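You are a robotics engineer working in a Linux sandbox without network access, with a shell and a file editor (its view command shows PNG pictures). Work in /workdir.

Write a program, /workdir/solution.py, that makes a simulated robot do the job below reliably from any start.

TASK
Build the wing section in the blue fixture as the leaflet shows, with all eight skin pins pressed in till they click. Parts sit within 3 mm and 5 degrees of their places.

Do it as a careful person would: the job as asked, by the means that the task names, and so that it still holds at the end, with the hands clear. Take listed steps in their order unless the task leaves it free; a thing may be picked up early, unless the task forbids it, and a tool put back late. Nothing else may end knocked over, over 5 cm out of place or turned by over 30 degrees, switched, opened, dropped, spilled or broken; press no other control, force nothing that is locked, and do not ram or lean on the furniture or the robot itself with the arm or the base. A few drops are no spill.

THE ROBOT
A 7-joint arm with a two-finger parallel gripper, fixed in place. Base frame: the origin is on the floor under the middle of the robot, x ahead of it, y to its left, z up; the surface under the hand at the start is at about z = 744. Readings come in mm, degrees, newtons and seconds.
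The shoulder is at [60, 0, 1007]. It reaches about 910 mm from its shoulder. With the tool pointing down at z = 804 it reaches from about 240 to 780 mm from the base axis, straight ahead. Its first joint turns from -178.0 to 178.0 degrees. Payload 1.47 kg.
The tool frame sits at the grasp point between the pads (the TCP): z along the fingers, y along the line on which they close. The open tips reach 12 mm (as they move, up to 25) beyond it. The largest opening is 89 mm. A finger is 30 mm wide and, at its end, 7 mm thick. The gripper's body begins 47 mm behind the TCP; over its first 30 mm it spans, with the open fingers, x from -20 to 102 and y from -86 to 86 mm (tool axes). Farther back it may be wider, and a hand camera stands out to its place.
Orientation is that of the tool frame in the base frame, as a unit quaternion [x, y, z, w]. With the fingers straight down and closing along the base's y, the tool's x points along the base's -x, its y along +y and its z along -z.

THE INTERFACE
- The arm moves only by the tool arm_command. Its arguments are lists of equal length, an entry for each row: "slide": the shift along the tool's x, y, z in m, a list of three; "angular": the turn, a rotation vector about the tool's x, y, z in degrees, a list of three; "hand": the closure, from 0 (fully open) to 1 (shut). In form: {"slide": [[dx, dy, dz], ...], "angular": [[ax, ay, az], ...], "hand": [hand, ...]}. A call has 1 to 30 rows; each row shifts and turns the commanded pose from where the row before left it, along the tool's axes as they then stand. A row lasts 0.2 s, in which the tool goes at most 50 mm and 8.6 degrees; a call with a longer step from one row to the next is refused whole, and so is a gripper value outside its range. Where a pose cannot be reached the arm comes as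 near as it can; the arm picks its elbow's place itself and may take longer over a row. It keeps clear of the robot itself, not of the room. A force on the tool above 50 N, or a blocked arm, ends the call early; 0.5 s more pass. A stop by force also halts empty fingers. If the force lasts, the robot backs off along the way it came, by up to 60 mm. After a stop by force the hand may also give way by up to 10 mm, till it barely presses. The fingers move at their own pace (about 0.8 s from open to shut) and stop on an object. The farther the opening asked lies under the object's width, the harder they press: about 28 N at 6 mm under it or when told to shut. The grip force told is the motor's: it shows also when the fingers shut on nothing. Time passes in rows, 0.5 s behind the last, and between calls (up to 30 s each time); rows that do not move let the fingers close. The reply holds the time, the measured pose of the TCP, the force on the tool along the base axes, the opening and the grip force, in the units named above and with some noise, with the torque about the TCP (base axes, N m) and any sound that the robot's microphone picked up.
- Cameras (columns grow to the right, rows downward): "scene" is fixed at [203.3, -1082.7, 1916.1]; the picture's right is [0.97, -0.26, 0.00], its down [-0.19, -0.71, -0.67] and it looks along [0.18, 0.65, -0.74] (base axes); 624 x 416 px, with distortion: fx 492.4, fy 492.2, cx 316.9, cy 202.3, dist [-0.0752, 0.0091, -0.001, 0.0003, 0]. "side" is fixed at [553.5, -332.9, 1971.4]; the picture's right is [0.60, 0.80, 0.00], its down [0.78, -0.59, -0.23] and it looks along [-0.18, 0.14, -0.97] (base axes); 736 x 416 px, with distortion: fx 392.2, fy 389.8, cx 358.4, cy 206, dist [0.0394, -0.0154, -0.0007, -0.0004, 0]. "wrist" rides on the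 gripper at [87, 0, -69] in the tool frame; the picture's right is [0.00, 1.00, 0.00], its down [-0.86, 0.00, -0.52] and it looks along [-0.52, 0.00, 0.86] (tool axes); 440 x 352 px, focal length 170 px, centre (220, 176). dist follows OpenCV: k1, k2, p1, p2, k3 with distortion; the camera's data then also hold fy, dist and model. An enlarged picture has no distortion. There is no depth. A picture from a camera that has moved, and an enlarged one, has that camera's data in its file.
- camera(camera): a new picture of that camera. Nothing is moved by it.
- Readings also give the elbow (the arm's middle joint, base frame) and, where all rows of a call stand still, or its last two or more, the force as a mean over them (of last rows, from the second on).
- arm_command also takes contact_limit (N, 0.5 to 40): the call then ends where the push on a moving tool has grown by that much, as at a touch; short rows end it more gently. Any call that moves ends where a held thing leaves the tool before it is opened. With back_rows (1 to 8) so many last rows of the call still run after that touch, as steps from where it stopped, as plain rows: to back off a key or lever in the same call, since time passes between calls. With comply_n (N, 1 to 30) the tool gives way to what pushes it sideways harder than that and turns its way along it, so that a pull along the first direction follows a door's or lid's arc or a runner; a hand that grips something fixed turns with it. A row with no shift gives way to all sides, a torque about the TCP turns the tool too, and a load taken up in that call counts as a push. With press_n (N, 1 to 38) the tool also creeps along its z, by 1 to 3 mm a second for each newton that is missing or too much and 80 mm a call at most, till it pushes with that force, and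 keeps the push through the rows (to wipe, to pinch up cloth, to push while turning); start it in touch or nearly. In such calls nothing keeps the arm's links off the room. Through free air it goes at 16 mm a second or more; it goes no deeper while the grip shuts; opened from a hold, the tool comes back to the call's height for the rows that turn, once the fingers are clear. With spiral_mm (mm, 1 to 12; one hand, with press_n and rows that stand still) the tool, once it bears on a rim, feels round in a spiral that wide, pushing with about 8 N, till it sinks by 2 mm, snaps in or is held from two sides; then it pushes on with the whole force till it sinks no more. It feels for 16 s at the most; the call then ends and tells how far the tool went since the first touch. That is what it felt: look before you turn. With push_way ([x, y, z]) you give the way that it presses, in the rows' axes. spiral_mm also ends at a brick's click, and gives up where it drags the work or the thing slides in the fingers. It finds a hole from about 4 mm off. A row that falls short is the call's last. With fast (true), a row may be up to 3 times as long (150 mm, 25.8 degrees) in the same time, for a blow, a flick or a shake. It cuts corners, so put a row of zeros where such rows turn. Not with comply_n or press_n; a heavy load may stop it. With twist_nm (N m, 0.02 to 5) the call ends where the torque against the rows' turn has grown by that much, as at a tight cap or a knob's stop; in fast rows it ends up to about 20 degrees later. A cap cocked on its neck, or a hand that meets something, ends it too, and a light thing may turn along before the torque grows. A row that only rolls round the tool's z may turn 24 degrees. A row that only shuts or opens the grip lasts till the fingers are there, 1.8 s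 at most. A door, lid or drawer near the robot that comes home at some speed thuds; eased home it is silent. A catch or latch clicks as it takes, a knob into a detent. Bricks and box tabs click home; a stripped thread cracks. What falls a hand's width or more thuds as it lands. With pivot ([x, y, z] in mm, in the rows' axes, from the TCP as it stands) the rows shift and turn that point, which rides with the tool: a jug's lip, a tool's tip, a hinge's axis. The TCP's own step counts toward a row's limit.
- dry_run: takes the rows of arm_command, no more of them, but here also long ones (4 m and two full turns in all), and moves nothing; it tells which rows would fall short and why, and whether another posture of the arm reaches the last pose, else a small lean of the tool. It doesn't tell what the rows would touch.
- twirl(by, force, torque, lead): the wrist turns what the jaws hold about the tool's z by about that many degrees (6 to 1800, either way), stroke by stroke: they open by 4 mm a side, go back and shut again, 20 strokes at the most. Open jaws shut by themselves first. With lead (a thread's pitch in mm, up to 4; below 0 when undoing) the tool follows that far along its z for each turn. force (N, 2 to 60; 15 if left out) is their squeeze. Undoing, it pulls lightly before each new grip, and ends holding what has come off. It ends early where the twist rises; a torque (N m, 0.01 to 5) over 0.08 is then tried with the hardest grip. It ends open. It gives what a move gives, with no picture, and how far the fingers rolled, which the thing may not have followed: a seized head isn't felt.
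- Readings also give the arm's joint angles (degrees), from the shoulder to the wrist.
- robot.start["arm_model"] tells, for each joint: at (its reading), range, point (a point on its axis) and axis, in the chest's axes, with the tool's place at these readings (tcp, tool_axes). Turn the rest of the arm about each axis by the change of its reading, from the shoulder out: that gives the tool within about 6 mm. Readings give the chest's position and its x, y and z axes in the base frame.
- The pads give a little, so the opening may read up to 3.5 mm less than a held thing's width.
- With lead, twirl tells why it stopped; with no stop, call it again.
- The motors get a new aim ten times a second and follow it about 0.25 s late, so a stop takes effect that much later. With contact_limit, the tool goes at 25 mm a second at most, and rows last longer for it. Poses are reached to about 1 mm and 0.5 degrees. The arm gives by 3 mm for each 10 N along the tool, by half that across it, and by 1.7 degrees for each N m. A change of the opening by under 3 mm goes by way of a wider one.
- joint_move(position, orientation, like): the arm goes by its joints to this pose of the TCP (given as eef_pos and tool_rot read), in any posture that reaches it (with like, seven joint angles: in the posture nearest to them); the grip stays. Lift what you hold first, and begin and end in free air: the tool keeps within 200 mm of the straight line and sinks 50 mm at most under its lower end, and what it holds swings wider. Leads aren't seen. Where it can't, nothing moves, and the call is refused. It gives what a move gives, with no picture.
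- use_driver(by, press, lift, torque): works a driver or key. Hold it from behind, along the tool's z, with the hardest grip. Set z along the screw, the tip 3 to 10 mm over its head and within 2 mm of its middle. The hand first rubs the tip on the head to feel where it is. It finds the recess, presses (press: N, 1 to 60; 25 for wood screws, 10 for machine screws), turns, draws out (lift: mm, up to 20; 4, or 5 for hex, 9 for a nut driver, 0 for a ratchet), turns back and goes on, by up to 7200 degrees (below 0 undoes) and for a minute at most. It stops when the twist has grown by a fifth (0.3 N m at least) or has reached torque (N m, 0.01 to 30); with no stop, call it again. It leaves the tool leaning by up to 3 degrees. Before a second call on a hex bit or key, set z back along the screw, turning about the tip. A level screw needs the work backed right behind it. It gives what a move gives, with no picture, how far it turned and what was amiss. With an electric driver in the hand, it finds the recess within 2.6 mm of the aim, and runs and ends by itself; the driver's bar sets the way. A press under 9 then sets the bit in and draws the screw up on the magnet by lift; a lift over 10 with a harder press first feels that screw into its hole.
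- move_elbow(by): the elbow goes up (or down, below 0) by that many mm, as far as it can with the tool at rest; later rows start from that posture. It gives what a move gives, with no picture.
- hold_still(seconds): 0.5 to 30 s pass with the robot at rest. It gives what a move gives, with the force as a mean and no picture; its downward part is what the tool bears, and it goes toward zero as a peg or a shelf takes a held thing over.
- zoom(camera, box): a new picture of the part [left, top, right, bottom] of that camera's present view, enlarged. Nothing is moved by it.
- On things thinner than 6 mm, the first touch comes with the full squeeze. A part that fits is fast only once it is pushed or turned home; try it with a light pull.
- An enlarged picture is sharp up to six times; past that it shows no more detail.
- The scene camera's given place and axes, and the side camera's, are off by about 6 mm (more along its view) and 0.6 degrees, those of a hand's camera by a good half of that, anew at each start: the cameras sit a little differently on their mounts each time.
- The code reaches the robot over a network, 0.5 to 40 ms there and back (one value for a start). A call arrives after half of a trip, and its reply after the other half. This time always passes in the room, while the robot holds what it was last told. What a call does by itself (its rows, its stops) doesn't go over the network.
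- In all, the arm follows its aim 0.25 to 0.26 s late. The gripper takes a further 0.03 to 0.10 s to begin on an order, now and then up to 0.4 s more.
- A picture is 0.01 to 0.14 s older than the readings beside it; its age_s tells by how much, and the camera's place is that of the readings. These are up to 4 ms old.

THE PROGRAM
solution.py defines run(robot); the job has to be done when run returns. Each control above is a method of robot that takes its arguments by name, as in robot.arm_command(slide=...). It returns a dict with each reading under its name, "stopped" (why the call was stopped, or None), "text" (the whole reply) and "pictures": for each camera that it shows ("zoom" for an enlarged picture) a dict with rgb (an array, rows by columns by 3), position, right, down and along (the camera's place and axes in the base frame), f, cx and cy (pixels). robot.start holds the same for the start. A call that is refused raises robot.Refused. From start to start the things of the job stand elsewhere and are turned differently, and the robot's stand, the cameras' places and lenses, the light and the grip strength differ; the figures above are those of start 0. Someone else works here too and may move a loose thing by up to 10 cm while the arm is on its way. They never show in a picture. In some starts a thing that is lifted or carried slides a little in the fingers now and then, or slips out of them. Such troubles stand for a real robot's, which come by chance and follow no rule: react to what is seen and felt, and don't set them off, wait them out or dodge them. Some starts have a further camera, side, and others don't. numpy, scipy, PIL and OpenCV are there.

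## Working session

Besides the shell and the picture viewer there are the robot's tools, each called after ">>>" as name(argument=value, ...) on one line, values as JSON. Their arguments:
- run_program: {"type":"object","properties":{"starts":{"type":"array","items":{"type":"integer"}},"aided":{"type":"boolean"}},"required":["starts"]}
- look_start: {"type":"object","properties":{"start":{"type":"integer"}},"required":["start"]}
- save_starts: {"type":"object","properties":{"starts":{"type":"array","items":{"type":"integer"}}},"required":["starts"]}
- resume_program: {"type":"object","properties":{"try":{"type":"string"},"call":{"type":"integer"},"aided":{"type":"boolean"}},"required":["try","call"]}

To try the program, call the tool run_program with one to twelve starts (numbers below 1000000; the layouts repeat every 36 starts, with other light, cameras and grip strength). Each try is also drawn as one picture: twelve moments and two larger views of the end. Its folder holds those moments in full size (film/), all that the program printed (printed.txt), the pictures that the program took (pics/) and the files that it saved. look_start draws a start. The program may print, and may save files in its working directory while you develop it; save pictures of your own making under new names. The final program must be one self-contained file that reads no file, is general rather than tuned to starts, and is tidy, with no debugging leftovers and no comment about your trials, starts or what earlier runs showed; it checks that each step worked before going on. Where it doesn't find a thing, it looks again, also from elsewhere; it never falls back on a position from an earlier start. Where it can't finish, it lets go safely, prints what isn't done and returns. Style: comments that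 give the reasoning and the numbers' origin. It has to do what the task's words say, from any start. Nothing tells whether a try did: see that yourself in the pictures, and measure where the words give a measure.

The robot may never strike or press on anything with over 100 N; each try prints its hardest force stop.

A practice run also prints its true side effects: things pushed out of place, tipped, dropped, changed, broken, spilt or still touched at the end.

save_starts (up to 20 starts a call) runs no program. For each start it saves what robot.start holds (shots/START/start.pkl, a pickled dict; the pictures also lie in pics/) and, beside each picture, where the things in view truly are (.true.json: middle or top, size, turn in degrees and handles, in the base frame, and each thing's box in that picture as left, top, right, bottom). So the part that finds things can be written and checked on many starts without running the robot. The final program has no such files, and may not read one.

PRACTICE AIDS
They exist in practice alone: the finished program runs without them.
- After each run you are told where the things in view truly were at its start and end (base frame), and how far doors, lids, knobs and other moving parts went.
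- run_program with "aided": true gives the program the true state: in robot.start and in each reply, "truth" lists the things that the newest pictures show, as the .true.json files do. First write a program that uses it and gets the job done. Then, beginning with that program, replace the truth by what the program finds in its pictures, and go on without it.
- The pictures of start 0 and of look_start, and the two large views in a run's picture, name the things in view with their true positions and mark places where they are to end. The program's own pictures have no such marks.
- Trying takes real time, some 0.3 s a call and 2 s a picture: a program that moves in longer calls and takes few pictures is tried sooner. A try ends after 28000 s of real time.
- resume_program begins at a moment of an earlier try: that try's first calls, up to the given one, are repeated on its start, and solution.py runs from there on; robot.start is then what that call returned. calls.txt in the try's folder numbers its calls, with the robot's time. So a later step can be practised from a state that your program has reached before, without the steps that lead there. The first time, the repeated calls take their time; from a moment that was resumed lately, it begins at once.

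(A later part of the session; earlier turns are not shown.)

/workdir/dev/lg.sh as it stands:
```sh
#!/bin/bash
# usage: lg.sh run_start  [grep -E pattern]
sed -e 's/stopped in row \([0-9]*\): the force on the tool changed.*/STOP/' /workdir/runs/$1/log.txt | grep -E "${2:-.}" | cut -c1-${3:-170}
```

```bash
cd /workdir; cat dev/devtools.py dev/x_mix.py dev/ed.py dev/lib.py dev/t5.py dev/t6.py dev/u1.py dev/hunts.py dev/u7.py dev/mc.py
```

```text
# ---- dev only
import pickle,re
np.set_printoptions(suppress=True,linewidth=220,precision=2)
DEV=dict(t=0,n=0,f=None,pics=[])
def devlog(*a):
    s=re.sub(r'[ ()\[\]]+|\.(?=[,\]])',' ',' '.join(('%.2f'%x if isinstance(x,float) else str(x)) for x in a).replace('np.float64','').replace('array','')).replace(' ,',',')
    if DEV.get('echo'): print(s); return
    if DEV['f'] is None: DEV['f']=open('log.txt','w')
    DEV['f'].write('%.1f %s\n'%(DEV['t'],s)); DEV['f'].flush()
def devnote(arm,r):
    DEV['t']=r['time_s']; DEV['truth']=r.get('truth')
    skip=('time_s','eef_pos','tool_rot','contact_force','wrist_torque','finger_gap','gripper_force','joint angles','elbow','chest position','chest axes',"joints allow a turn about the tool's z of",'mean force','stops so far')
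    ex=[l for l in r['text'].split('\n') if l.split(':')[0] not in skip and 'as much as was asked' not in l]
    if ex: devlog('   TEXT',ex)
def devpic(scene,view,shot):
    DEV['n']+=1
    if scene.fixture is not None:
        pickle.dump(dict(t=DEV['t'],shot={k:v for k,v in shot.items() if k!='rgb'},T=view.T,tool=view.tool,gap=scene.arm.gap,cast=view.cast,fixture=scene.fixture,rack=scene.rack,bar=scene.bar,stand=scene.stand,
          parts=[(p.kind.name,p.T,p.seat is not None,p is scene.held) for p in scene.parts],grip=scene.grip,mount=scene.mount,eye=scene.eye,bias=scene.bias,n=DEV['n']),open('views.pkl','ab'))
def devtruth(job,part,T=None):
    T=part.T if T is None else T
    L=[t for t in DEV.get('truth') or [] if t['name'].split()[-1].replace('panel','skin')==part.kind.name]
    if L:
        c=apply(T,{'rib':(11.3,0,25),'spar':(0,0,18),'stringer':(0,0,0),'skin':(0,0,14.5),'pin':(0,0,11.5)}[part.kind.name])
        t=min(L,key=lambda t:norm(t['centre']-c)); devlog('      truth-est',T[:3,:3].T@(t['centre']-c),t['yaw'],t['tilt'])
def devgrasp(job,g):
    direct=g.purpose=='seat'
    F=inv(job.scene.fixture); d=offset(g.grip.T,g.grip.start)
    devlog('plan' if direct else str(g.purpose).upper(), g.part.kind.name, apply(F,g.part.T[:3,3]).round(), 'grip', g.grip.T[:3,3].round(), 'z', g.grip.T[:3,2].round(1), 'w', g.grip.width, 'roll', round(norm(d[3:])), 'slant', round(float(slant(-g.above(0)[:3,2]))), 'open', round(g.opening), 'cost', float(g.cost), *(() if direct or g.goal is None else ('drag' if g.grip.drag else 'carry', apply(F,g.goal[:3,3]).round())))
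DROP=dict(p={},most={},n={},last=None,limit=1500)
def devstop(job,kind):
    if DEV['t']>DROP['limit']: print('DEV TIME LIMIT'); return True
    names=[k.name for k in STEPS]
    return DROP['last'] and names.index(kind.name)>names.index(DROP['last'])
def devdrop(job,where,route=None):
    if 'rng' not in DROP: DROP['rng']=np.random.default_rng(int(abs(np.sum(job.robot.start['pictures']['wrist']['rgb'].astype(np.int64))))+DROP.get('salt',0))
    part=job.scene.held
    if part is None or part.kind.name not in DROP['p']: return
    name=part.kind.name
    if DROP['n'].get(name,0)>=DROP['most'].get(name,1): return
    if id(part) in DROP.setdefault('done',[]) or DROP['rng'].random()>DROP['p'][name]*(dict(lift=.3,socket=.5,glide=.8,travel=.6)[where] if name=='pin' else 0.6 if where=='lift' else 1): return
    arm=job.arm; DROP['n'][name]=DROP['n'].get(name,0)+1; DROP['done'].append(id(part))
    if where=='glide': arm.move(pose(route*DROP['rng'].uniform(0,1))@arm.aim,step=30)
    elif route:
        s=DROP['rng'].uniform(.05,1); q=arm.joints+s*(route[0][1]-arm.joints); T=arm.forward(q)[0]; arm.swing(T,q)
    devlog('DROP',part.kind.name,where,apply(inv(job.scene.fixture),(arm.T@job.scene.grip)[:3,3]).round())
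    arm.fingers(job.width+DROP['rng'].uniform(3,8)); arm.fingers(0); job.check_hold()
DROP.update(p=dict(spar=0.5,stringer=0.1,skin=0.15,pin=0.25), most=dict(pin=3), limit=1700)
def sub(f,a,b):
    f='/workdir/src/'+{'g':'10_geometry','m':'20_models','v':'30_vision','a':'40_arm','s':'50_scene','j':'60_job','h':'00_head'}[f]+'.py'
    s=open(f).read(); assert s.count(a)==1,(s.count(a),f,a); open(f,'w').write(s.replace(a,b))
import glob,pickle,time,sys
for f in sorted(glob.glob("/workdir/src/*.py"))+["/workdir/dev/devtools.py"]: exec(compile(open(f).read(),f,"exec"))
DEV["echo"]=True
from PIL import Image
np.set_printoptions(suppress=True,linewidth=200,precision=2)
def meta(s): return pickle.load(open(f'/workdir/runs/009_start{s}/meta.pkl','rb'))
def draw(v,bodies,z=2,others=(),box=None):
    im=cv2.resize(v.rgb.clip(0,255).astype(np.uint8),None,fx=z,fy=z,interpolation=cv2.INTER_CUBIC)
    hid=cv2.dilate(v.render(list(others)+v.hand)[0],np.ones((3,3)))
    for sh,T in bodies:
        k,n,found,w=v.edges(sh,T,hid,2.5); uv=v.project(apply(T,sh.points[k])); e=np.sum((found-uv)*n,1)
        for p,ee,ww in zip(uv,e,w):
            c=(0,255,0) if abs(ee)<0.8 and ww>0.2 else (255,0,255) if ww>0.2 else (255,255,0)
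            cv2.circle(im,(int((p[0]*z-.5)*16),int((p[1]*z-.5)*16)),12,c,-1,cv2.LINE_AA,4)
    return im if box is None else im[box[1]*z:box[3]*z,box[0]*z:box[2]*z]
def show(ims,cols=2,f='/workdir/pics/s1.png'):
    h=max(i.shape[0] for i in ims); w=max(i.shape[1] for i in ims); A=np.zeros((h*((len(ims)+cols-1)//cols),w*cols,3),np.uint8)
    for k,i in enumerate(ims): A[k//cols*h:k//cols*h+i.shape[0],k%cols*w:k%cols*w+i.shape[1]]=i
    Image.fromarray(A).save(f)
def W0(M):
    ribs=[t for m in M[:6] for t in m['truth'] if t['name']=='wing rib']; yaw=ribs[0]['yaw']+90
    c=np.unique([t['centre'] for t in ribs],axis=0).mean(0)
    T=pose(c)@turn('z',yaw)@shift(-1,-265.5,0); T[2,3]=752; return T
import json
X0=nudge(np.array([-0.28,-0.55,-4.63,-0.058,0.026,-0.171]))
def load(f,E=X0):
    if not f.endswith('png'): f=glob.glob(f'/workdir/runs/{f[:3]}_start0/pics/{f[4:]}_*.png')[0]
    c=json.load(open(f[:-4]+'.json')); c['rgb']=np.array(Image.open(f).convert('RGB')); v=View(c); v.T=v.T@E; return v
def fitdims(make,par,sets,free,eye,search=(2.5,)*6,sig=2.0,others=()):
    # sets: list of [T, views]
    names=list(par); x0=np.array([par[n] for n in names],float); x=x0.copy(); n=len(x); moved=np.zeros((len(sets),12))
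    pr=1/np.maximum(np.r_[free,eye],1e-4)**2; Es=[np.eye(4) for _ in sets]
    for reach in search:
        sh=make(**dict(zip(names,x))); D=[]
        for i in range(n):
            for eps in (1e-4,-1e-4):
                y=x.copy(); y[i]+=eps; P=make(**dict(zip(names,y))).points
                if P.shape==sh.points.shape: break
            D.append((P-sh.points)/eps)
        D=np.array(D); N=n+12*len(sets); H=np.zeros((N,N)); b=np.zeros(N); es=[]
        for si,(T,V) in enumerate(sets):
            for v in V:
                hid=cv2.dilate(v.render(list(others)+v.hand)[0],np.ones((3,3)))
                k,normal,found,weight=v.edges(sh,T,hid,reach); C=inv(v.T)@T; Q=apply(C,sh.points[k])
                if not len(k): continue
                g=v.f/Q[:,2:]*np.c_[normal,-np.sum(normal*Q[:,:2],1)/Q[:,2]]; h=g@C[:3,:3]
                J=np.zeros((len(k),N)); J[:,:n]=np.einsum('nkd,kd->kn',D[:,k],h)
                J[:,n+12*si:n+12*si+12]=np.c_[h,np.radians(np.cross(sh.points[k],h)),-g,-np.radians(np.cross(Q,g))]
                e=np.sum(normal*(found-v.pixels(Q)),1); w=weight/(1+(e/(reach/2.5))**2)**2/0.3**2; es.append(e[weight>0.2])
                H+=J.T@(w[:,None]*J); b+=J.T@(w*e)
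        P=np.r_[np.full(n,1/sig**2),np.tile(pr,len(sets))]; H+=np.diag(P); b-=P*np.r_[x-x0,moved.ravel()]
        d=np.linalg.solve(H,b); x+=d[:n]; dd=d[n:].reshape(-1,12); moved+=dd
        for si,S in enumerate(sets):
            S[0]=S[0]@nudge(dd[si,:6]); Es[si]=Es[si]@nudge(dd[si,6:])
            for v in S[1]: v.T=v.T@nudge(dd[si,6:])
    e=np.concatenate(es); sd=np.sqrt(np.diag(np.linalg.inv(H)))[:n]
    print({k:(round(a,2),round(s,2)) for k,a,s in zip(names,x.tolist(),sd.tolist())},'med',np.median(abs(e)).round(3),'in',np.mean(abs(e)<0.8).round(2))
    return dict(zip(names,x)),sh,Es
try: CAL=pickle.load(open('/workdir/dev/cal.pkl','rb'))
except Exception: CAL={}
def cv(s,tag,n=None):
    out=[]
    for m in meta(s):
        if m['tag'].startswith(tag):
            v=View(m['pic'],CAL[s][2]); v.T=v.T@CAL[s][1]; v.m=m; v.tool=pose(m['p'],m['R']); out.append(v)
    return out if n is None else out[n]
def l0(n): 
    v=load(n,CAL[0][1]); v.cast=CAL[0][2]; return v
def layout(s):
    th=[]
    for c in ('scene','side','wrist'):
        try: th+=json.load(open(f'/workdir/shots/{s}/pics/000_{c}.true.json'))['things']
        except Exception: pass
    U={(t['name'],)+tuple(t['centre']):t for t in th}; th=list(U.values())
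    ribs=[t for t in th if t['name']=='wing rib']; yaw=ribs[0]['yaw']+90
    T=pose(np.mean([t['centre'] for t in ribs],0))@turn('z',yaw)@shift(-1,-265.5,0); T[2,3]=752
    return T,yaw,th
def ortho(v,T,xr,yr,z=0,s=1.,grid=50):
    x=np.arange(xr[1],xr[0],-1/s); y=np.arange(yr[1],yr[0],-1/s)
    P=np.stack(np.broadcast_arrays(x[:,None],y[None],z),-1); uv=v.project(apply(T,P)); im=(sample(v.rgb,uv)*v.inside(uv)[...,None]).astype(np.uint8)
    if grid:
        for a in np.arange(np.ceil(xr[0]/grid)*grid,xr[1],grid): r=int((xr[1]-a)*s); im[r:r+1,::3]=(255,0,255); cv2.putText(im,'%d'%a,(1,r),0,.35,(255,255,0))
        for a in np.arange(np.ceil(yr[0]/grid)*grid,yr[1],grid): r=int((yr[1]-a)*s); im[::3,r:r+1]=(255,0,255); cv2.putText(im,'%d'%a,(r,10),0,.35,(255,255,0))
    return im
class FakeRobot:
    def __init__(s,n): s.start=pickle.load(open(f'/workdir/shots/{n}/start.pkl','rb'))
def fake(n):
    r=FakeRobot(n); a=Arm(r); return r,a,Scene(r,a)
KINDS={k.name:k for k in STEPS}
def runviews(run):
    """records of a run with their View and Scene"""
    import os
    d=f'/workdir/runs/{run}'; R=[]; f=open(d+'/views.pkl','rb')
    while True:
        try: R.append(pickle.load(f))
        except EOFError: break
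    files=sorted(p for p in glob.glob(d+'/pics/*.png') if not os.path.basename(p).startswith('000'))
    for r in R: r['file']=files[r['n']-1] if r['n']<=len(files) else None
    return R
def rview(r):
    sh=dict(r['shot']); sh['rgb']=np.array(Image.open(r['file']).convert('RGB')); v=View(sh,r['cast']); v.T=r['T']; v.tool=r['tool']; v.hand=[(hand_shape(round(r['gap'])),v.tool)]; return v
def rscene(r):
    _,a,sc=fake(0); sc.fixture=r['fixture']; sc.bench=sc.fixture@shift(z=-12); sc.rack,sc.bar,sc.stand=r['rack'],r['bar'],r['stand']; sc.mount,sc.eye,sc.bias,sc.grip=r['mount'],r['eye'],r['bias'],r['grip']
    for n,T,seated,held in r['parts']:
        p=Part(KINDS[n],T); p.seat=T if seated else None; sc.parts.append(p)
        if held: sc.held=p
    return sc
exec(open('dev/lib.py').read())
def rjob(run,k=-1):
    R=runviews(run)
    if isinstance(k,float): k=min(range(len(R)),key=lambda i:abs(R[i]['t']-k))
    sc=rscene(R[k]); job=Job(FakeRobot(0)); sc.arm=job.arm; job.scene=sc; sc.extent=(-202,380,-612,582)
    for p in sc.parts:
        if p.kind is RIB and p.seat is None: p.rest=min([sc.rack@s for s in SLOTS],key=lambda T:norm(offset(T,p.T)))
        if p.kind is PIN and p.seat is None: p.rest=min([sc.bar@s for s in SOCKETS],key=lambda T:norm(offset(T,p.T)))
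    return job,sc
def sim(job,kind,n=6):
    "play the planner with ideal outcomes"
    sc=job.scene; sc.held=None
    for _ in range(n):
        if not job.open_seats(kind): print('done'); return
        seat=job.open_seats(kind)[0]; t=time.time()
        try: g=job.choose(kind,seat)
        except GiveUp as e: print('GIVEUP',round(time.time()-t)); return
        print('%4.1f'%(time.time()-t),end=' '); devgrasp(job,g); p=g.part; p.T=g.goal; p.tried.append(g.grip.cost)
        if g.purpose=='seat': p.seat=g.goal
        if g.purpose!='aside' or slant(p.T[:3,2])<1 and kind not in (RIB,PIN): p.rest=p.T
def setT(sc,p,xyz,z):
    p.T=min([q for q in [p.T]],key=id)
if __name__=='__main__':
    for a in sys.argv[1:]:
        run,t,kind=a.split(':'); print('==',a); job,sc=rjob(run,float(t)); sim(job,KINDS[kind],9)
exec(open('dev/lib.py').read())
ims=[]
for run in sys.argv[1:]:
    run,k=(run.split(':')+['-2'])[:2]
    R=runviews(run); ims.append(np.array(Image.open(R[int(k)]['file']).convert('RGB')))
show(ims,2)
exec(open('dev/t5.py').read().split("if __name__")[0])
def huntviews(run,t):
    R=runviews(run); k=min(range(len(R)),key=lambda i:abs(R[i]['t']-t)); return [rview(r) for r in R[k-3:k+1]],R[k]
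if __name__=='__main__':
    run,t=sys.argv[1].split(':'); V,r=huntviews(run,float(t))
    show([cv2.resize(v.rgb.astype(np.uint8),None,fx=1.6,fy=1.6,interpolation=cv2.INTER_CUBIC) for v in V],2)
exec(open('dev/t5.py').read().split("if __name__")[0])
CEN={'rib':(11.3,0,25),'spar':(0,0,18),'stringer':(0,0,0),'skin':(0,0,14.5),'pin':(0,0,11.5)}
def hunts(pat,kinds):
    for f in sorted(glob.glob(f'runs/{pat}*/log.txt')):
        run=f.split('/')[1]; L=[l.split() for l in open(f)]; R=None; n=0
        for i,l in enumerate(L[:-1]):
            if l[1]=='hunt' and l[2] in kinds and n<5:
                n+=1; R=R or runviews(run); t=float(l[0]); k=max(j for j in range(len(R)) if R[j]['t']<=t+.06)
                sc=rscene(R[k]); sc.extent=(-202,380,-612,582); x0,x1,y0,y1=sc.extent; far=2000
                sc.beyond=Shape([(None, box(*sides, -1, 0)) for sides in ((-far, x0 + 8, -far, far), (x1 - 8, far, -far, far),(-far, far, -far, y0 + 8), (-far, far, y1 - 8, far))])
                p=np.array(l[3:6],float); z=np.array(l[6:9],float); tr=L[i+1][2:] if L[i+1][1]=='truth-est' else None
                # the lost part: the one that changes in the next record
                nxt=R[min(k+1,len(R)-1)]['parts']; ch=[j for j,(a,b) in enumerate(zip(R[k]['parts'],nxt)) if a[0]==l[2] and not np.allclose(a[1],b[1])]
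                if not ch: ch=[max((j for j,a in enumerate(R[k]['parts']) if a[0]==l[2] and not a[2]),key=lambda j:R[k]['parts'][j][1][2,3])]
                part=sc.parts[ch[0]]; part.lost=True; sc.held=None
                yield run,t,sc,part,[rview(r) for r in R[k-3:k+1]],[rview(r) for r in R[k-7:k-3]],p,z,float(l[9]),tr
if __name__=='__main__':
    ims=[]
    for run,t,sc,part,close,far,p,z,score,tr in hunts(sys.argv[1],sys.argv[2].split(',')):
        DEV['echo']=len(sys.argv)>3; DEV['f']=open('/dev/null','w'); kind=part.kind; r=50 if kind is PIN else 150
        m=p+z*(18 if kind is SPAR else 12); t0=time.time()
        T,s=sc.locate(part,close,(m[0]-r,m[0]+r,m[1]-r,m[1]+r),2 if kind is PIN else 3)
        print(run,t,kind.name,'old',p.round(),z.round(1),score,'truth',tr and ' '.join(tr),'| new',apply(inv(sc.fixture),T[:3,3]).round(),T[:3,2].round(2),round(s,2),'%.1fs'%(time.time()-t0),flush=True)
exec(open('dev/hunts.py').read().rsplit('if __name__',1)[0])
def plot(sc,extra=(),region=(-210,330,-560,560),s=1.2):
    g=from_above(sc.bench,*region,1/s); near,paint=g.render([(BENCH,sc.bench)]+sc.bodies()+list(extra)); z=g.T[2,3]-1/np.maximum(near.astype(float),1e-9)-sc.bench[2,3]
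    C=np.array([(200,170,130),(40,60,200),(110,170,60),(210,170,50),(230,100,30),(200,30,30),(240,240,240),(120,120,120),(170,170,190),(20,20,20),(0,0,0)])
    im=(C[paint]*(0.7+0.3*np.clip(z/60,0,1))[...,None]).astype(np.uint8); return np.ascontiguousarray(np.rot90(im))
def lostjob(pat,tt,kind):
  for run,t,sc,part,close,far,p,z,score,tr in hunts(pat,[kind]):
    if abs(t-tt)>1: continue
    r=50 if kind=='pin' else 150; m=p+z*15; DEV['echo']=False; DEV['f']=open('/dev/null','w')
    part.T,s=sc.locate(part,close,(m[0]-r,m[0]+r,m[1]-r,m[1]+r),3); part.lost=False; DEV['echo']=True
    job=Job(FakeRobot(0)); sc.arm=job.arm; job.scene=sc; part.rest=shift(z=100)@part.T
    return job,sc,part,close
if __name__=='__main__':
    ims=[]
    for pat,tt in (('013_start48',350.4),('013_start49',571.1)):
        job,sc,part,close=lostjob(pat,tt,'spar'); print(pat,sc.fixture[:3,3],[(g.grip.T[:3,3].round(),g.opening) for g in job.grasps([part],SPAR.handles)])
        ims+=[plot(sc,s=.7),close[1].rgb.astype(np.uint8)]; sim(job,SPAR)
    show(ims,2)
exec(open('dev/u7.py').read().rsplit('if __name__',1)[0])
from multiprocessing import Pool
import io,contextlib
kind=KINDS[sys.argv[1]]; N=int(sys.argv[2]); S0=int(sys.argv[3]) if len(sys.argv)>3 else 0
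RUNS=[f.split('/')[1] for f in sorted(glob.glob('runs/01[23]*/log.txt')) if 'start41' not in f]
def setup(seed):
    rng=np.random.default_rng(seed); run=RUNS[rng.integers(len(RUNS))]; job,sc=rjob(run,12); R=runviews(run)
    k=next(i for i,r in enumerate(R) if len(r['parts'])==18); job,sc=rjob(run,k); sc.held=None
    n=rng.integers(len(kind.seats))
    for K in STEPS[:STEPS.index(kind)+1]:
        P=[p for p in sc.parts if p.kind is K]
        for p,seat in list(zip(P,K.seats))[:n if K is kind else 99]: p.T=p.rest=p.seat=sc.fixture@seat
    part=[p for p in sc.parts if p.kind is kind and p.seat is None][0]; seat=job.open_seats(kind)[0]
    rel=sc.relief(sc.bench,700,[part]); a,b=apply(part.T,kind.middle),apply(seat,kind.middle)
    for _ in range(3000):
        s=rng.uniform(0,1)**1.5; c=a+s*(b-a)+np.r_[rng.normal(0,45 if kind is PIN else 25,2),0]
        base={PIN:turn('y',90),SPAR:turn('x',rng.choice([0,90,-90,90,-90])),RIB:turn('x',rng.choice([90,-90]))}.get(kind,np.eye(4))
        yaw=rng.uniform(0,360) if kind is PIN else heading(part.T[:,0])+s*90*rng.choice([-1,1])+rng.normal(0,15)
        T=pose(c)@turn('z',yaw)@base@pose(-kind.middle); pts=kind.shape.points
        T=shift(z=-rel.room(apply(T,pts),0))@T; P=apply(T,pts); low=P[P[:,2]<P[:,2].min()+.6]
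        sup=np.array([rel.room(q[None],0)<1.2 for q in low[::2]]); Q=low[::2][sup]
        if len(Q)<3: continue
        m=apply(T,kind.middle)
        if kind is PIN:
            if sup.mean()<.7: continue
        elif cv2.pointPolygonTest(cv2.convexHull(Q[:,:2].astype(np.float32)),tuple(map(float,m[:2])),True)<2: continue
        if kind is PIN and rng.random()<.6:
            way=T[:3,1]*rng.choice([-1,1]); T0=T
            for i in range(int(rng.uniform(30,200))):
                U=pose(way)@T; r=rel.room(apply(U,pts),0)
                if r<-.5: break
                if r>1.5: U=shift(z=-r)@U
                T=U
        if not sc.on_bench(apply(T,pts),0): continue
        if kind is PIN and rel.room(apply(T,pts),0)>-.6 and np.mean([rel.room(q[None],0)<1.2 for q in apply(T,[(5.95,0,z) for z in range(2,26,2)])])<.7: continue
        break
    part.T=T; part.rest=shift(z=200)@T; return run,job,sc,part,n
def one(seed):
    run,job,sc,part,n=setup(seed); T0=part.T; steps=[]; t=time.time(); ok=False
    for _ in range(14):
        try: g=job.choose(kind,job.open_seats(kind)[0])
        except GiveUp: break
        p=g.part; p.T=g.goal; p.tried.append(g.grip.cost)
        if p is part: steps.append('drag' if g.grip.drag else g.purpose)
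        if g.purpose=='seat': p.seat=g.goal
        if g.purpose!='aside' or slant(p.T[:3,2])<1 and kind not in (RIB,PIN): p.rest=p.T
        if part.seat is not None: ok=True; break
    im=None
    if not ok:
        c=apply(inv(sc.bench),part.middle()); r=90 if kind is PIN else 170; im=plot(sc,region=(c[0]-r,c[0]+r,c[1]-r,c[1]+r),s=130/r); im=np.ascontiguousarray(im[:255,:255]); cv2.putText(im,str(seed),(2,14),0,.5,(255,255,0))
    return seed,run,ok,steps,apply(inv(sc.fixture),apply(T0,kind.middle)).round(),round(norm(apply(T0,kind.middle)[:2])),time.time()-t,im
if __name__=='__main__':
    cv2.setNumThreads(1); R=Pool(2).map(one,range(S0,S0+N),1)
    from collections import Counter
    print(Counter(' '.join(r[3]) if r[2] else 'FAIL' for r in R),'time',np.percentile([r[6] for r in R],[50,90,100]).round())
    for r in R:
        if not r[2]: print(r[0],r[1],r[3],r[4],'radius',r[5])
    ims=[r[7] for r in R if r[7] is not None][:15]
    if ims: show(ims,5)
```

```bash
cd /workdir; for s in 108 109 115 120 122 123; do echo "== $s"; dev/lg.sh 014_start$s "DROP|hunt|SETBACK|ASIDE|left the tool|heard.*thud" 190; tail -3 runs/014_start$s/printed.txt | cut -c1-200; done
```

```text
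== 108
194.2 DROP spar lift 13. -220. 85  
196.1 SETBACK the spar slipped out of the fingers
233.2 hunt spar 13.99 -220.95 -12. 0. 0. 1  0.89
343.7 DROP stringer lift -51. 382. 93  
344.6  TEXT 'heard: thud' 
345.6 SETBACK the stringer slipped out of the fingers
376.0 hunt stringer -49.98 382.31 -6. -0. 0. 1  0.97
394.3  TEXT 'stopped in row 4: the held thing left the tool; the commanded pose is now the measured one' 
394.3 SETBACK the stringer slipped out of the fingers
426.0 hunt stringer -49.56 382.04 -6. -0. -0. 1  0.97
504.4  TEXT 'stopped in row 15: the held thing left the tool; the commanded pose is now the measured one' 
504.4 SETBACK stopped on the way: stopped in row 15: the held thing left the tool; the commanded pose is now the measured one
537.9 hunt pin 157.2 -227.23 -6.05 0.22 0.98 -0. 0.78
537.9 ASIDE pin 157. -227. -6  grip -20. -0. 2  z 1. 0. -0  w 12 roll 0 slant 0 open 26 cost 1.72 carry 162. -232. -6  
555.5 DROP pin travel 160. -229. 110  
556.4  TEXT 'heard: thud' 
557.3 SETBACK the pin slipped out of the fingers
591.6 hunt pin 158.02 -235.46 -6.05 0.07 1. -0. 0.79
640.9 DROP pin socket 18. -457. 32  
645.3  TEXT 'stopped in row 4: the held thing left the tool; the commanded pose is now the measured one' 
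645.3 SETBACK stopped on the way: stopped in row 4: the held thing left the tool; the commanded pose is now the measured one
679.3 hunt pin 20.91 -459.88 12.79 0.36 -0.37 0.86 0.77
771.2 DROP pin lift -125. -153. 119  
772.1  TEXT 'heard: thud' 
773.2 SETBACK the pin slipped out of the fingers
837.6 hunt pin -124.34 -153.63 1.9 -0. 0. 1  0.00
Trying again: the pin slipped out of the fingers
Stopping: a pin has gone astray and can't be found
Not in place: 5 x pin
== 109
306.6 DROP skin lift 35. -329. 85  
308.0  TEXT 'heard: thud' 
309.1 SETBACK the skin slipped out of the fingers
338.4 hunt skin 35.26 -328.95 -12. -0. -0. 1  0.94
423.1 DROP pin travel -53. -182. 118  
424.3  TEXT 'heard: thud' 
425.2 SETBACK the pin slipped out of the fingers
455.5 hunt pin -47.09 -197.72 -6.05 0.9 -0.43 0. 0.75
514.4 DROP pin glide 54. -341. 32  
516.3 SETBACK the pin slipped out of the fingers
548.0 hunt pin 38.1 -336.92 -6.05 -0.83 -0.56 -0. 0.78
610.2 DROP pin lift -232. -74. 120  
611.2  TEXT 'heard: thud' 
612.3  TEXT 'heard: thud' 
612.3 SETBACK the pin slipped out of the fingers
621.0 SETBACK no viewpoint is within reach
626.3 SETBACK no viewpoint is within reach
631.6 SETBACK no viewpoint is within reach
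636.7 SETBACK no viewpoint is within reach
642.0 SETBACK no viewpoint is within reach
647.1 SETBACK no viewpoint is within reach
652.1 SETBACK no viewpoint is within reach
657.3 SETBACK no viewpoint is within reach
662.5 SETBACK no viewpoint is within reach
Trying again: no viewpoint is within reach
Stopping: too much has gone wrong
Not in place: 5 x pin
== 115
197.4 DROP spar lift 3. -232. 85  
198.4  TEXT 'heard: thud' 
199.3 SETBACK the spar slipped out of the fingers
235.4 hunt spar 4.45 -232.58 -12. 0. 0. 1  0.88
318.5 DROP stringer travel 63. 194. 108  
320.3 SETBACK the stringer slipped out of the fingers
349.6 hunt stringer 58.65 221.71 30.81 0.07 0.31 0.95 0.93
534.2 DROP pin socket 54. -457. 32  
538.8  TEXT 'stopped in row 5: the held thing left the tool; the commanded pose is now the measured one' 
538.8 SETBACK stopped on the way: stopped in row 5: the held thing left the tool; the commanded pose is now the measured one
571.9 hunt pin 51.9 -457.86 8.1 -0.17 -0.2 0.97 0.71
623.2 DROP pin socket 90. -457. 32  
628.0  TEXT 'stopped in row 5: the held thing left the tool; the commanded pose is now the measured one' 
628.0 SETBACK stopped on the way: stopped in row 5: the held thing left the tool; the commanded pose is now the measured one
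661.2 hunt pin 87.83 -454.98 9.85 -0.27 0.27 0.92 0.73
745.3 DROP pin socket 125. -458. 32  
749.6  TEXT 'stopped in row 4: the held thing left the tool; the commanded pose is now the measured one' 
749.6 SETBACK stopped on the way: stopped in row 4: the held thing left the tool; the commanded pose is now the measured one
782.3 hunt pin 125.81 -456.71 1.9 0. 0. 1  0.65
Trying again: stopped on the way: stopped in row 4: the held thing left the tool; the commanded pose is now the measured one
Stopping: there is no way to take the next pin
Not in place: 1 x pin
== 120
280.2 DROP stringer lift -31. 471. 92  
281.1  TEXT 'heard: thud' 
282.1 SETBACK the stringer slipped out of the fingers
314.4 hunt stringer -30.13 471.87 -6. -0. -0. 1  0.88
633.9 DROP pin glide 71. -388. 31  
636.6 SETBACK the pin slipped out of the fingers
670.6 hunt pin 84.71 -397.48 -6.05 0.97 0.24 0. 0.76
670.6 ASIDE pin 85. -397. -6  grip -20. 0. 2  z 1. -0. -0  w 12 roll 0 slant 0 open 26 cost 1.38 carry 117. -412. -6  
735.1 hunt pin 116.52 -411.18 -6.05 -0.91 -0.41 0. 0.79
778.9 SETBACK the pin does not sit in its place
806.5 hunt pin -60.56 -71.82 57.04 -0.02 0.02 1. 0.74
813.3 SETBACK the pin does not sit in its place
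840.3 hunt pin -60.52 -71.66 57.22 -0.02 0.01 1. 0.76
846.7 SETBACK the pin does not sit in its place
874.7 hunt pin -59.94 -68.15 83.22 0.09 -0.12 -0.99 0.51
922.7 hunt pin -60.57 -71.61 57.28 -0.01 0.01 1. 0.80
929.2 SETBACK the pin does not sit in its place
956.6 hunt pin -60.97 -72.18 83.44 0. 0.03 -1. 0.61
Trying again: the pin does not sit in its place
Stopping: there is no way to take the next pin
Not in place: 1 x pin
== 122
193.6 DROP spar lift 35. -218. 85  
194.5  TEXT 'heard: thud' 
195.4 SETBACK the spar slipped out of the fingers
227.9 hunt spar 32.46 -219. -12. -0. -0. 1  0.88
304.6 DROP stringer lift -25. 387. 92  
305.5  TEXT 'heard: thud' 
306.4 SETBACK the stringer slipped out of the fingers
340.1 hunt stringer -24.09 386.65 -6. -0. -0. 1  0.89
482.3 DROP pin glide -92. -370. 32  
484.2 SETBACK the pin slipped out of the fingers
516.4 hunt pin -108.06 -373.21 -6.05 -0.65 -0.76 -0. 0.77
585.5 DROP pin travel 122. -17. 129  
587.2  TEXT 'heard: thud' 
588.1 SETBACK the pin slipped out of the fingers
620.7 hunt pin 115.44 -14.82 5.51 -0.75 -0.66 0.01 0.59
668.9 hunt pin 115.56 -14.75 5.84 -0.76 -0.65 0.01 0.63
756.0 DROP pin glide 73. -287. 32  
758.0 SETBACK the pin slipped out of the fingers
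791.6 hunt pin 89.2 -296.78 -6.05 0.96 0.27 0. 0.79
791.6 ASIDE pin 89. -297. -6  grip -20. 0. 24  z 1. -0. -0  w 12 roll 0 slant 0 open 26 cost 1.39 carry 117. -288. -6  
854.5 hunt pin 117.01 -288.95 -6.05 -0.65 -0.76 -0. 0.77
Trying again: the pin slipped out of the fingers
Stopping: there is no way to take the next pin
Not in place: 1 x pin
== 123
191.5 DROP spar travel 41. -216. 85  
192.4  TEXT 'heard: thud' 
193.3 SETBACK the spar slipped out of the fingers
232.0 hunt spar 41.51 -218.67 -12. -0. 0. 1  0.87
439.7 DROP pin lift -232. -73. 118  
440.9  TEXT 'heard: thud' 
441.8 SETBACK the pin slipped out of the fingers
451.8 SETBACK no viewpoint is within reach
456.2 SETBACK no viewpoint is within reach
461.1 SETBACK no viewpoint is within reach
466.0 SETBACK no viewpoint is within reach
470.7 SETBACK no viewpoint is within reach
475.5 SETBACK no viewpoint is within reach
480.3 SETBACK no viewpoint is within reach
485.2 SETBACK no viewpoint is within reach
489.6 SETBACK no viewpoint is within reach
494.6 SETBACK no viewpoint is within reach
499.6 SETBACK no viewpoint is within reach
Trying again: no viewpoint is within reach
Stopping: too much has gone wrong
Not in place: 7 x pin
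```

```bash
cd /workdir; cat > dev/nat.py <<'E'
import glob,re,sys
for f in sorted(glob.glob('runs/0[1-9]*/log.txt')):
    if f[5:8]<sys.argv[1]: continue
    L=[l.rstrip() for l in open(f)]; tg=None; drop=False; out=[]; n=0; kind=None
    for i,l in enumerate(L):
        w=l.split()
        if w[1] in('plan','ASIDE','STAND'): kind=w[2]
        if w[1]=='grasped': tg=float(w[0]); drop=False; n+=1
        if w[1]=='DROP': drop=True
        if w[1]=='SETBACK' and not drop and ('slipped' in l or 'left the tool' in l):
            h=next((x.split() for x in L[i:] if x.split()[1]=='hunt'),None)
            out.append('%s+%.1f%s'%(kind,float(w[0])-tg,' ['+' '.join(str(round(float(a))) for a in h[3:6])+']' if h else ''))
    if out: print(f.split('/')[1],n,'grasps:',', '.join(out))
E
python3 dev/nat.py 010; ls runs | cut -c1-3 | uniq -c | tr '\n' ' '
```

```text
011_start17 5 grasps: rib+2.6 [1 300 13]
012_start41 90 grasps: rib+1.5 [-8 307 12], rib+3.7 [-1 292 13]
012_start44 9 grasps: rib+39.9 [6 0 6]
013_start48 9 grasps: rib+5.1 [21 -25 16]
013_start49 13 grasps: rib+5.6 [-20 24 15], rib+2.5 [-9 265 -4], rib+4.0 [-5 265 -4]
013_start55 14 grasps: rib+2.6 [21 95 9], rib+4.3 [29 72 15], spar+2.9 [118 -115 14], spar+2.9 [60 -168 24]
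013_start80 13 grasps: rib+3.8 [-8 295 13], spar+4.2 [320 -410 -12]
014_start108 20 grasps: stringer+3.0 [-50 382 -6], pin+7.3 [157 -227 -6]
014_start112 11 grasps: rib+5.7 [26 15 15]
      1 002       1 003       1 004       1 005       1 006       1 007       1 008       6 009       4 010       6 011      12 012      12 013      12 014 
```

```bash
cd /workdir; for s in 111 112 114 121; do echo "== $s"; dev/lg.sh 014_start$s "DROP|hunt|SETBACK|ASIDE|left the tool|plan spar" 190; tail -2 runs/014_start$s/printed.txt | cut -c1-200; done
```

```text
== 111
177.4 plan spar 41. -200. -11  grip 24. 0. 35  z 0. -0. -1  w 14 roll 0 slant 0 open 21 cost 1.99
193.1 DROP spar travel 57. -140. 86  
195.4 SETBACK the spar slipped out of the fingers
233.8 hunt spar 81.55 -210.74 -4.95 -0.14 0.99 0. 0.84
233.8 ASIDE spar 82. -211. -5  grip -24. 18. 18  z 0. -1. -0  w 36 roll 0 slant 0 open 41 cost 4.65 carry -0. 189. 17  
298.1 hunt spar -0.14 195.56 24. -0. -0. -1  0.67
298.1 plan spar -0. -234. -11  grip 24. 0. 35  z 0. -0. -1  w 14 roll 0 slant 0 open 28 cost 0.53
Stopping: there is no way to take the next spar
Not in place: 1 x spar, 2 x stringer, 1 x skin, 8 x pin
== 112
148.7  TEXT 'stopped: the held thing left the tool; the commanded pose is now the measured one' 
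148.7 SETBACK stopped on the way: the held thing left the tool; the commanded pose is now the measured one
182.9 hunt rib 25.69 14.75 15.45 -0.79 0.61 -0.01 0.87
182.9 ASIDE rib 26. 15. 15  grip 54. -21. 25  z 0. 1. -0  w 50 roll 0 slant 0 open 55 cost 6.68 carry 8. 264. 13  
241.1 hunt rib 8.28 265.29 12.7 0.71 -0.7 0. 0.85
255.6 SETBACK the fingers met something on the way down to a rib
283.5 hunt rib 8.36 265.32 13.44 0.71 -0.71 -0.01 0.84
378.0 plan spar -42. -231. -12  grip 24. 0. 35  z 0. -0. -1  w 14 roll 0 slant 0 open 28 cost 0.41
391.1 DROP spar lift -41. -230. 86  
393.4 SETBACK the spar slipped out of the fingers
427.6 hunt spar -41.06 -225.19 -4.95 -0.64 0.77 0. 0.86
427.6 ASIDE spar -41. -225. -5  grip -90. -18. 18  z 0. 1. -0  w 36 roll 0 slant 0 open 50 cost 7.85 drag -20. -246. -5  
478.1 hunt spar -20.38 -246.9 -4.95 -0.64 0.77 -0. 0.85
478.1 ASIDE spar -20. -247. -5  grip -0. 18. 18  z 0. -1. -0  w 36 roll 0 slant 0 open 50 cost 0.05 carry -0. 189. 17  
546.3 hunt spar 57.37 200.61 147. -0.49 -0.7 -0.52 0.29
615.6 hunt spar -93.3 103.04 -12. -0. -0. 1  0.30
Stopping: a spar has gone astray and can't be found
Not in place: 2 x spar, 2 x stringer, 1 x skin, 8 x pin
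== 114
175.6 plan spar -52. -180. -12  grip -24. -0. 35  z 0. 0. -1  w 14 roll 0 slant 0 open 28 cost 1.13
191.1 DROP spar lift -51. -180. 86  
193.0 SETBACK the spar slipped out of the fingers
234.9 hunt spar -47.01 -204.74 -4.95 0.31 -0.95 0. 0.82
234.9 ASIDE spar -47. -205. -5  grip 0. 18. 18  z 0. -1. 0  w 36 roll 0 slant 0 open 50 cost 0.20 carry -0. 189. 17  
255.6 SETBACK the fingers met something on the way down to a spar
287.1 hunt spar -75.91 -195.36 -4.95 0.33 -0.94 -0. 0.84
287.1 ASIDE spar -76. -195. -5  grip 24. 18. 18  z 0. -1. 0  w 36 roll 0 slant 0 open 50 cost 1.20 carry -0. 189. 17  
384.8 hunt spar 0.57 185.66 -4.95 -0. 1. 0  0.58
Stopping: a spar has gone astray and can't be found
Not in place: 2 x spar, 2 x stringer, 1 x skin, 8 x pin
== 121
176.3 plan spar -0. -234. -12  grip 24. 0. 35  z 0. -0. -1  w 14 roll 0 slant 0 open 28 cost 0.44
192.4 DROP spar travel 58. -40. 85  
194.5 SETBACK the spar slipped out of the fingers
226.1 hunt spar 114.37 -37.2 32.34 0.78 -0.3 -0.55 0.85
226.1 plan spar 60. -179. -12  grip -24. -0. 35  z 0. 0. -1  w 14 roll 0 slant 0 open 24 cost 1.66
Stopping: there is no way to take the next spar
Not in place: 1 x spar, 2 x stringer, 1 x skin, 8 x pin
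```

```bash
cd /workdir; dev/lg.sh 014_start112 "." 170 | awk '$1>=478 && $1<=547' | grep -v "blob" | head -30; python3 dev/u1.py 014_start112:520
```

```text
478.1  flat 0.85 0.85
478.1 hunt spar -20.38 -246.9 -4.95 -0.64 0.77 -0. 0.85
478.1  truth-est 0.04 0.16 -0.35 40.00 90
478.1 ASIDE spar -20. -247. -5  grip -0. 18. 18  z 0. -1. -0  w 36 roll 0 slant 0 open 50 cost 0.05 carry -0. 189. 17  
487.9 hover spar -0.05 0.26 0.14 -0.06 -0. -0.02 0.93
487.9  truth-est 0.1 -0.12 -0.49 40.00 90
492.9 grasped 36.30 0.6 -1.2 0.6 -0.49 0. 0.35 -0. -0.28 0. 
492.9 hold 0.11 -0.48 -0.43 0.01 0.06 -0.07 0.92
492.9  truth-est 0.82 -0.43 -0.22 40.00 90
498.8 hold -0.12 0.09 0.19 0.01 0. -0.03 0.89
498.8  truth-est 0.88 0.17 -0.42 45.00 90
520.9  flat 0.38 0.37
546.3  flat 0.00 0.29
546.3 hunt spar 57.37 200.61 147. -0.49 -0.7 -0.52 0.29
546.3  truth-est -71.59 41.32 97.67 45.00 90
```

View /workdir/pics/s1.png

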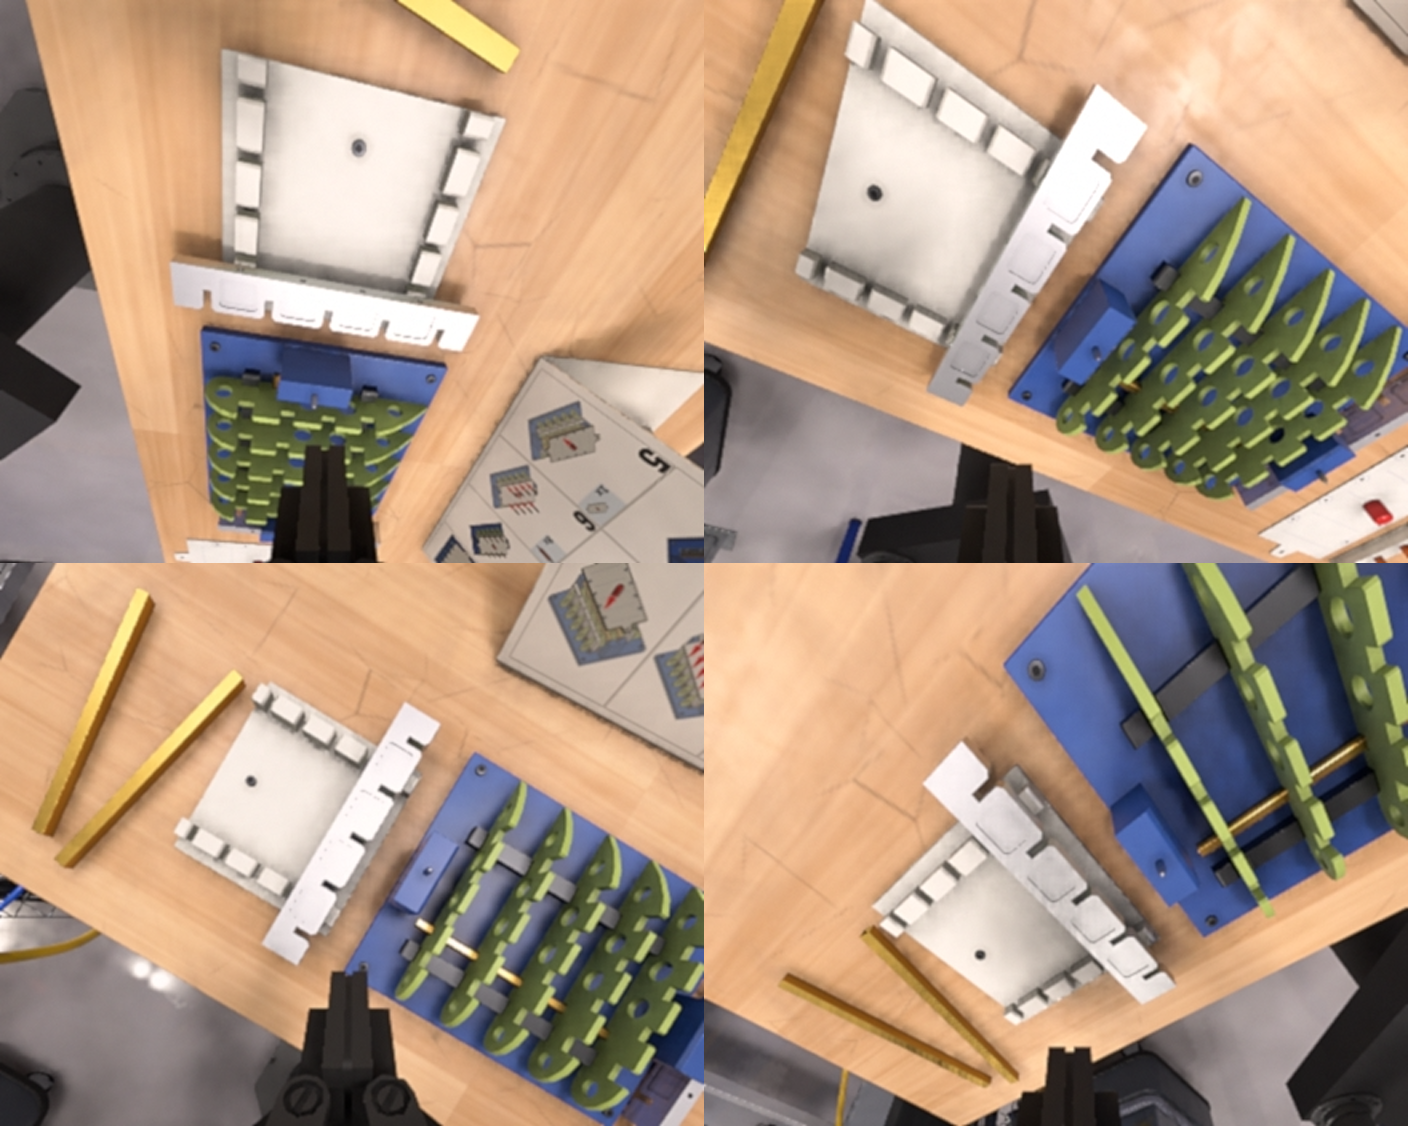

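```bash
cd /workdir; dev/lg.sh 014_start120 "." 170 | awk '$1>=735 && $1<=850' | grep -v "blob" | head -70
```

```text
735.1  flat 0.79 0.78
735.1 hunt pin 116.52 -411.18 -6.05 -0.91 -0.41 0. 0.79
735.1  truth-est -71.08 -297.97 159.41 90.00 1
735.1 plan pin 117. -411. -6  grip -23. -0. 29  z 0.6 0. -0.8 w 12 roll 0 slant 50 open 26 cost 8.31
744.3 hover pin -0.01 0.17 -0.37 0.25 0.02 -0. 0.82
744.3  truth-est -71.11 -297.39 161.06 90.00 1
750.8 grasped 11.50 0.6 -1.1 3. -1.54 0. 0.21 0. 0.08 0. 
750.8 hold 0.12 -0.11 0.38 0.1 0.44 -0.08 0.74
750.8  truth-est -72.46 -299.27 160.91 90.00 1
753.2 glide -289.48 -17.4 0. 361.50
758.6 REFUSED 379.96 263.27 901.11 
766.1 hold 0.13 0.02 0. -0. -0.11 -0. 0.68
766.1  truth-est 33.18 -34.44 -65.01 45.00 0
770.1 hold 0.48 -0.06 -0.75 -0.01 0.97 0.01 0.58
770.1  truth-est 34.12 -34.4 -3.09 45.00 0
770.1 in 0, 0 -0.63 -0.63 4.48 -0.11 1.23 -0. short 0.27 -0.1 0.4 -1.8 True
775.4 route 2 19.13
778.9 seated pin 0.39 -0.25 3.18 1.38 0.14 -0.02 0.62
778.9  truth-est 33.73 -34.17 -1.73 45.00 0
778.9 SETBACK the pin does not sit in its place
789.8  flat 0.00 0.72
806.5  flat 0.00 0.74
806.5 hunt pin -60.56 -71.82 57.04 -0.02 0.02 1. 0.74
806.5  truth-est 48.25 -1.18 -2.36 45.00 0
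813.3 seated pin 0.59 0.02 3.44 0.71 1.1 -0.02 0.63
813.3  truth-est 47.87 -0.26 -1.98 45.00 0
813.3 SETBACK the pin does not sit in its place
824.0  flat 0.00 0.67
840.3  flat 0.00 0.76
840.3 hunt pin -60.52 -71.66 57.22 -0.02 0.01 1. 0.76
840.3  truth-est 48.01 -3.42 -2.7 45.00 0
846.7 seated pin 0.48 0.03 3.13 0.45 0.71 -0.03 0.61
846.7  truth-est 48.04 -0.32 -2. 45.00 0
846.7 SETBACK the pin does not sit in its place
```

```bash
cd /workdir; python3 dev/u1.py 014_start121:226
```

```text
(no output)
```

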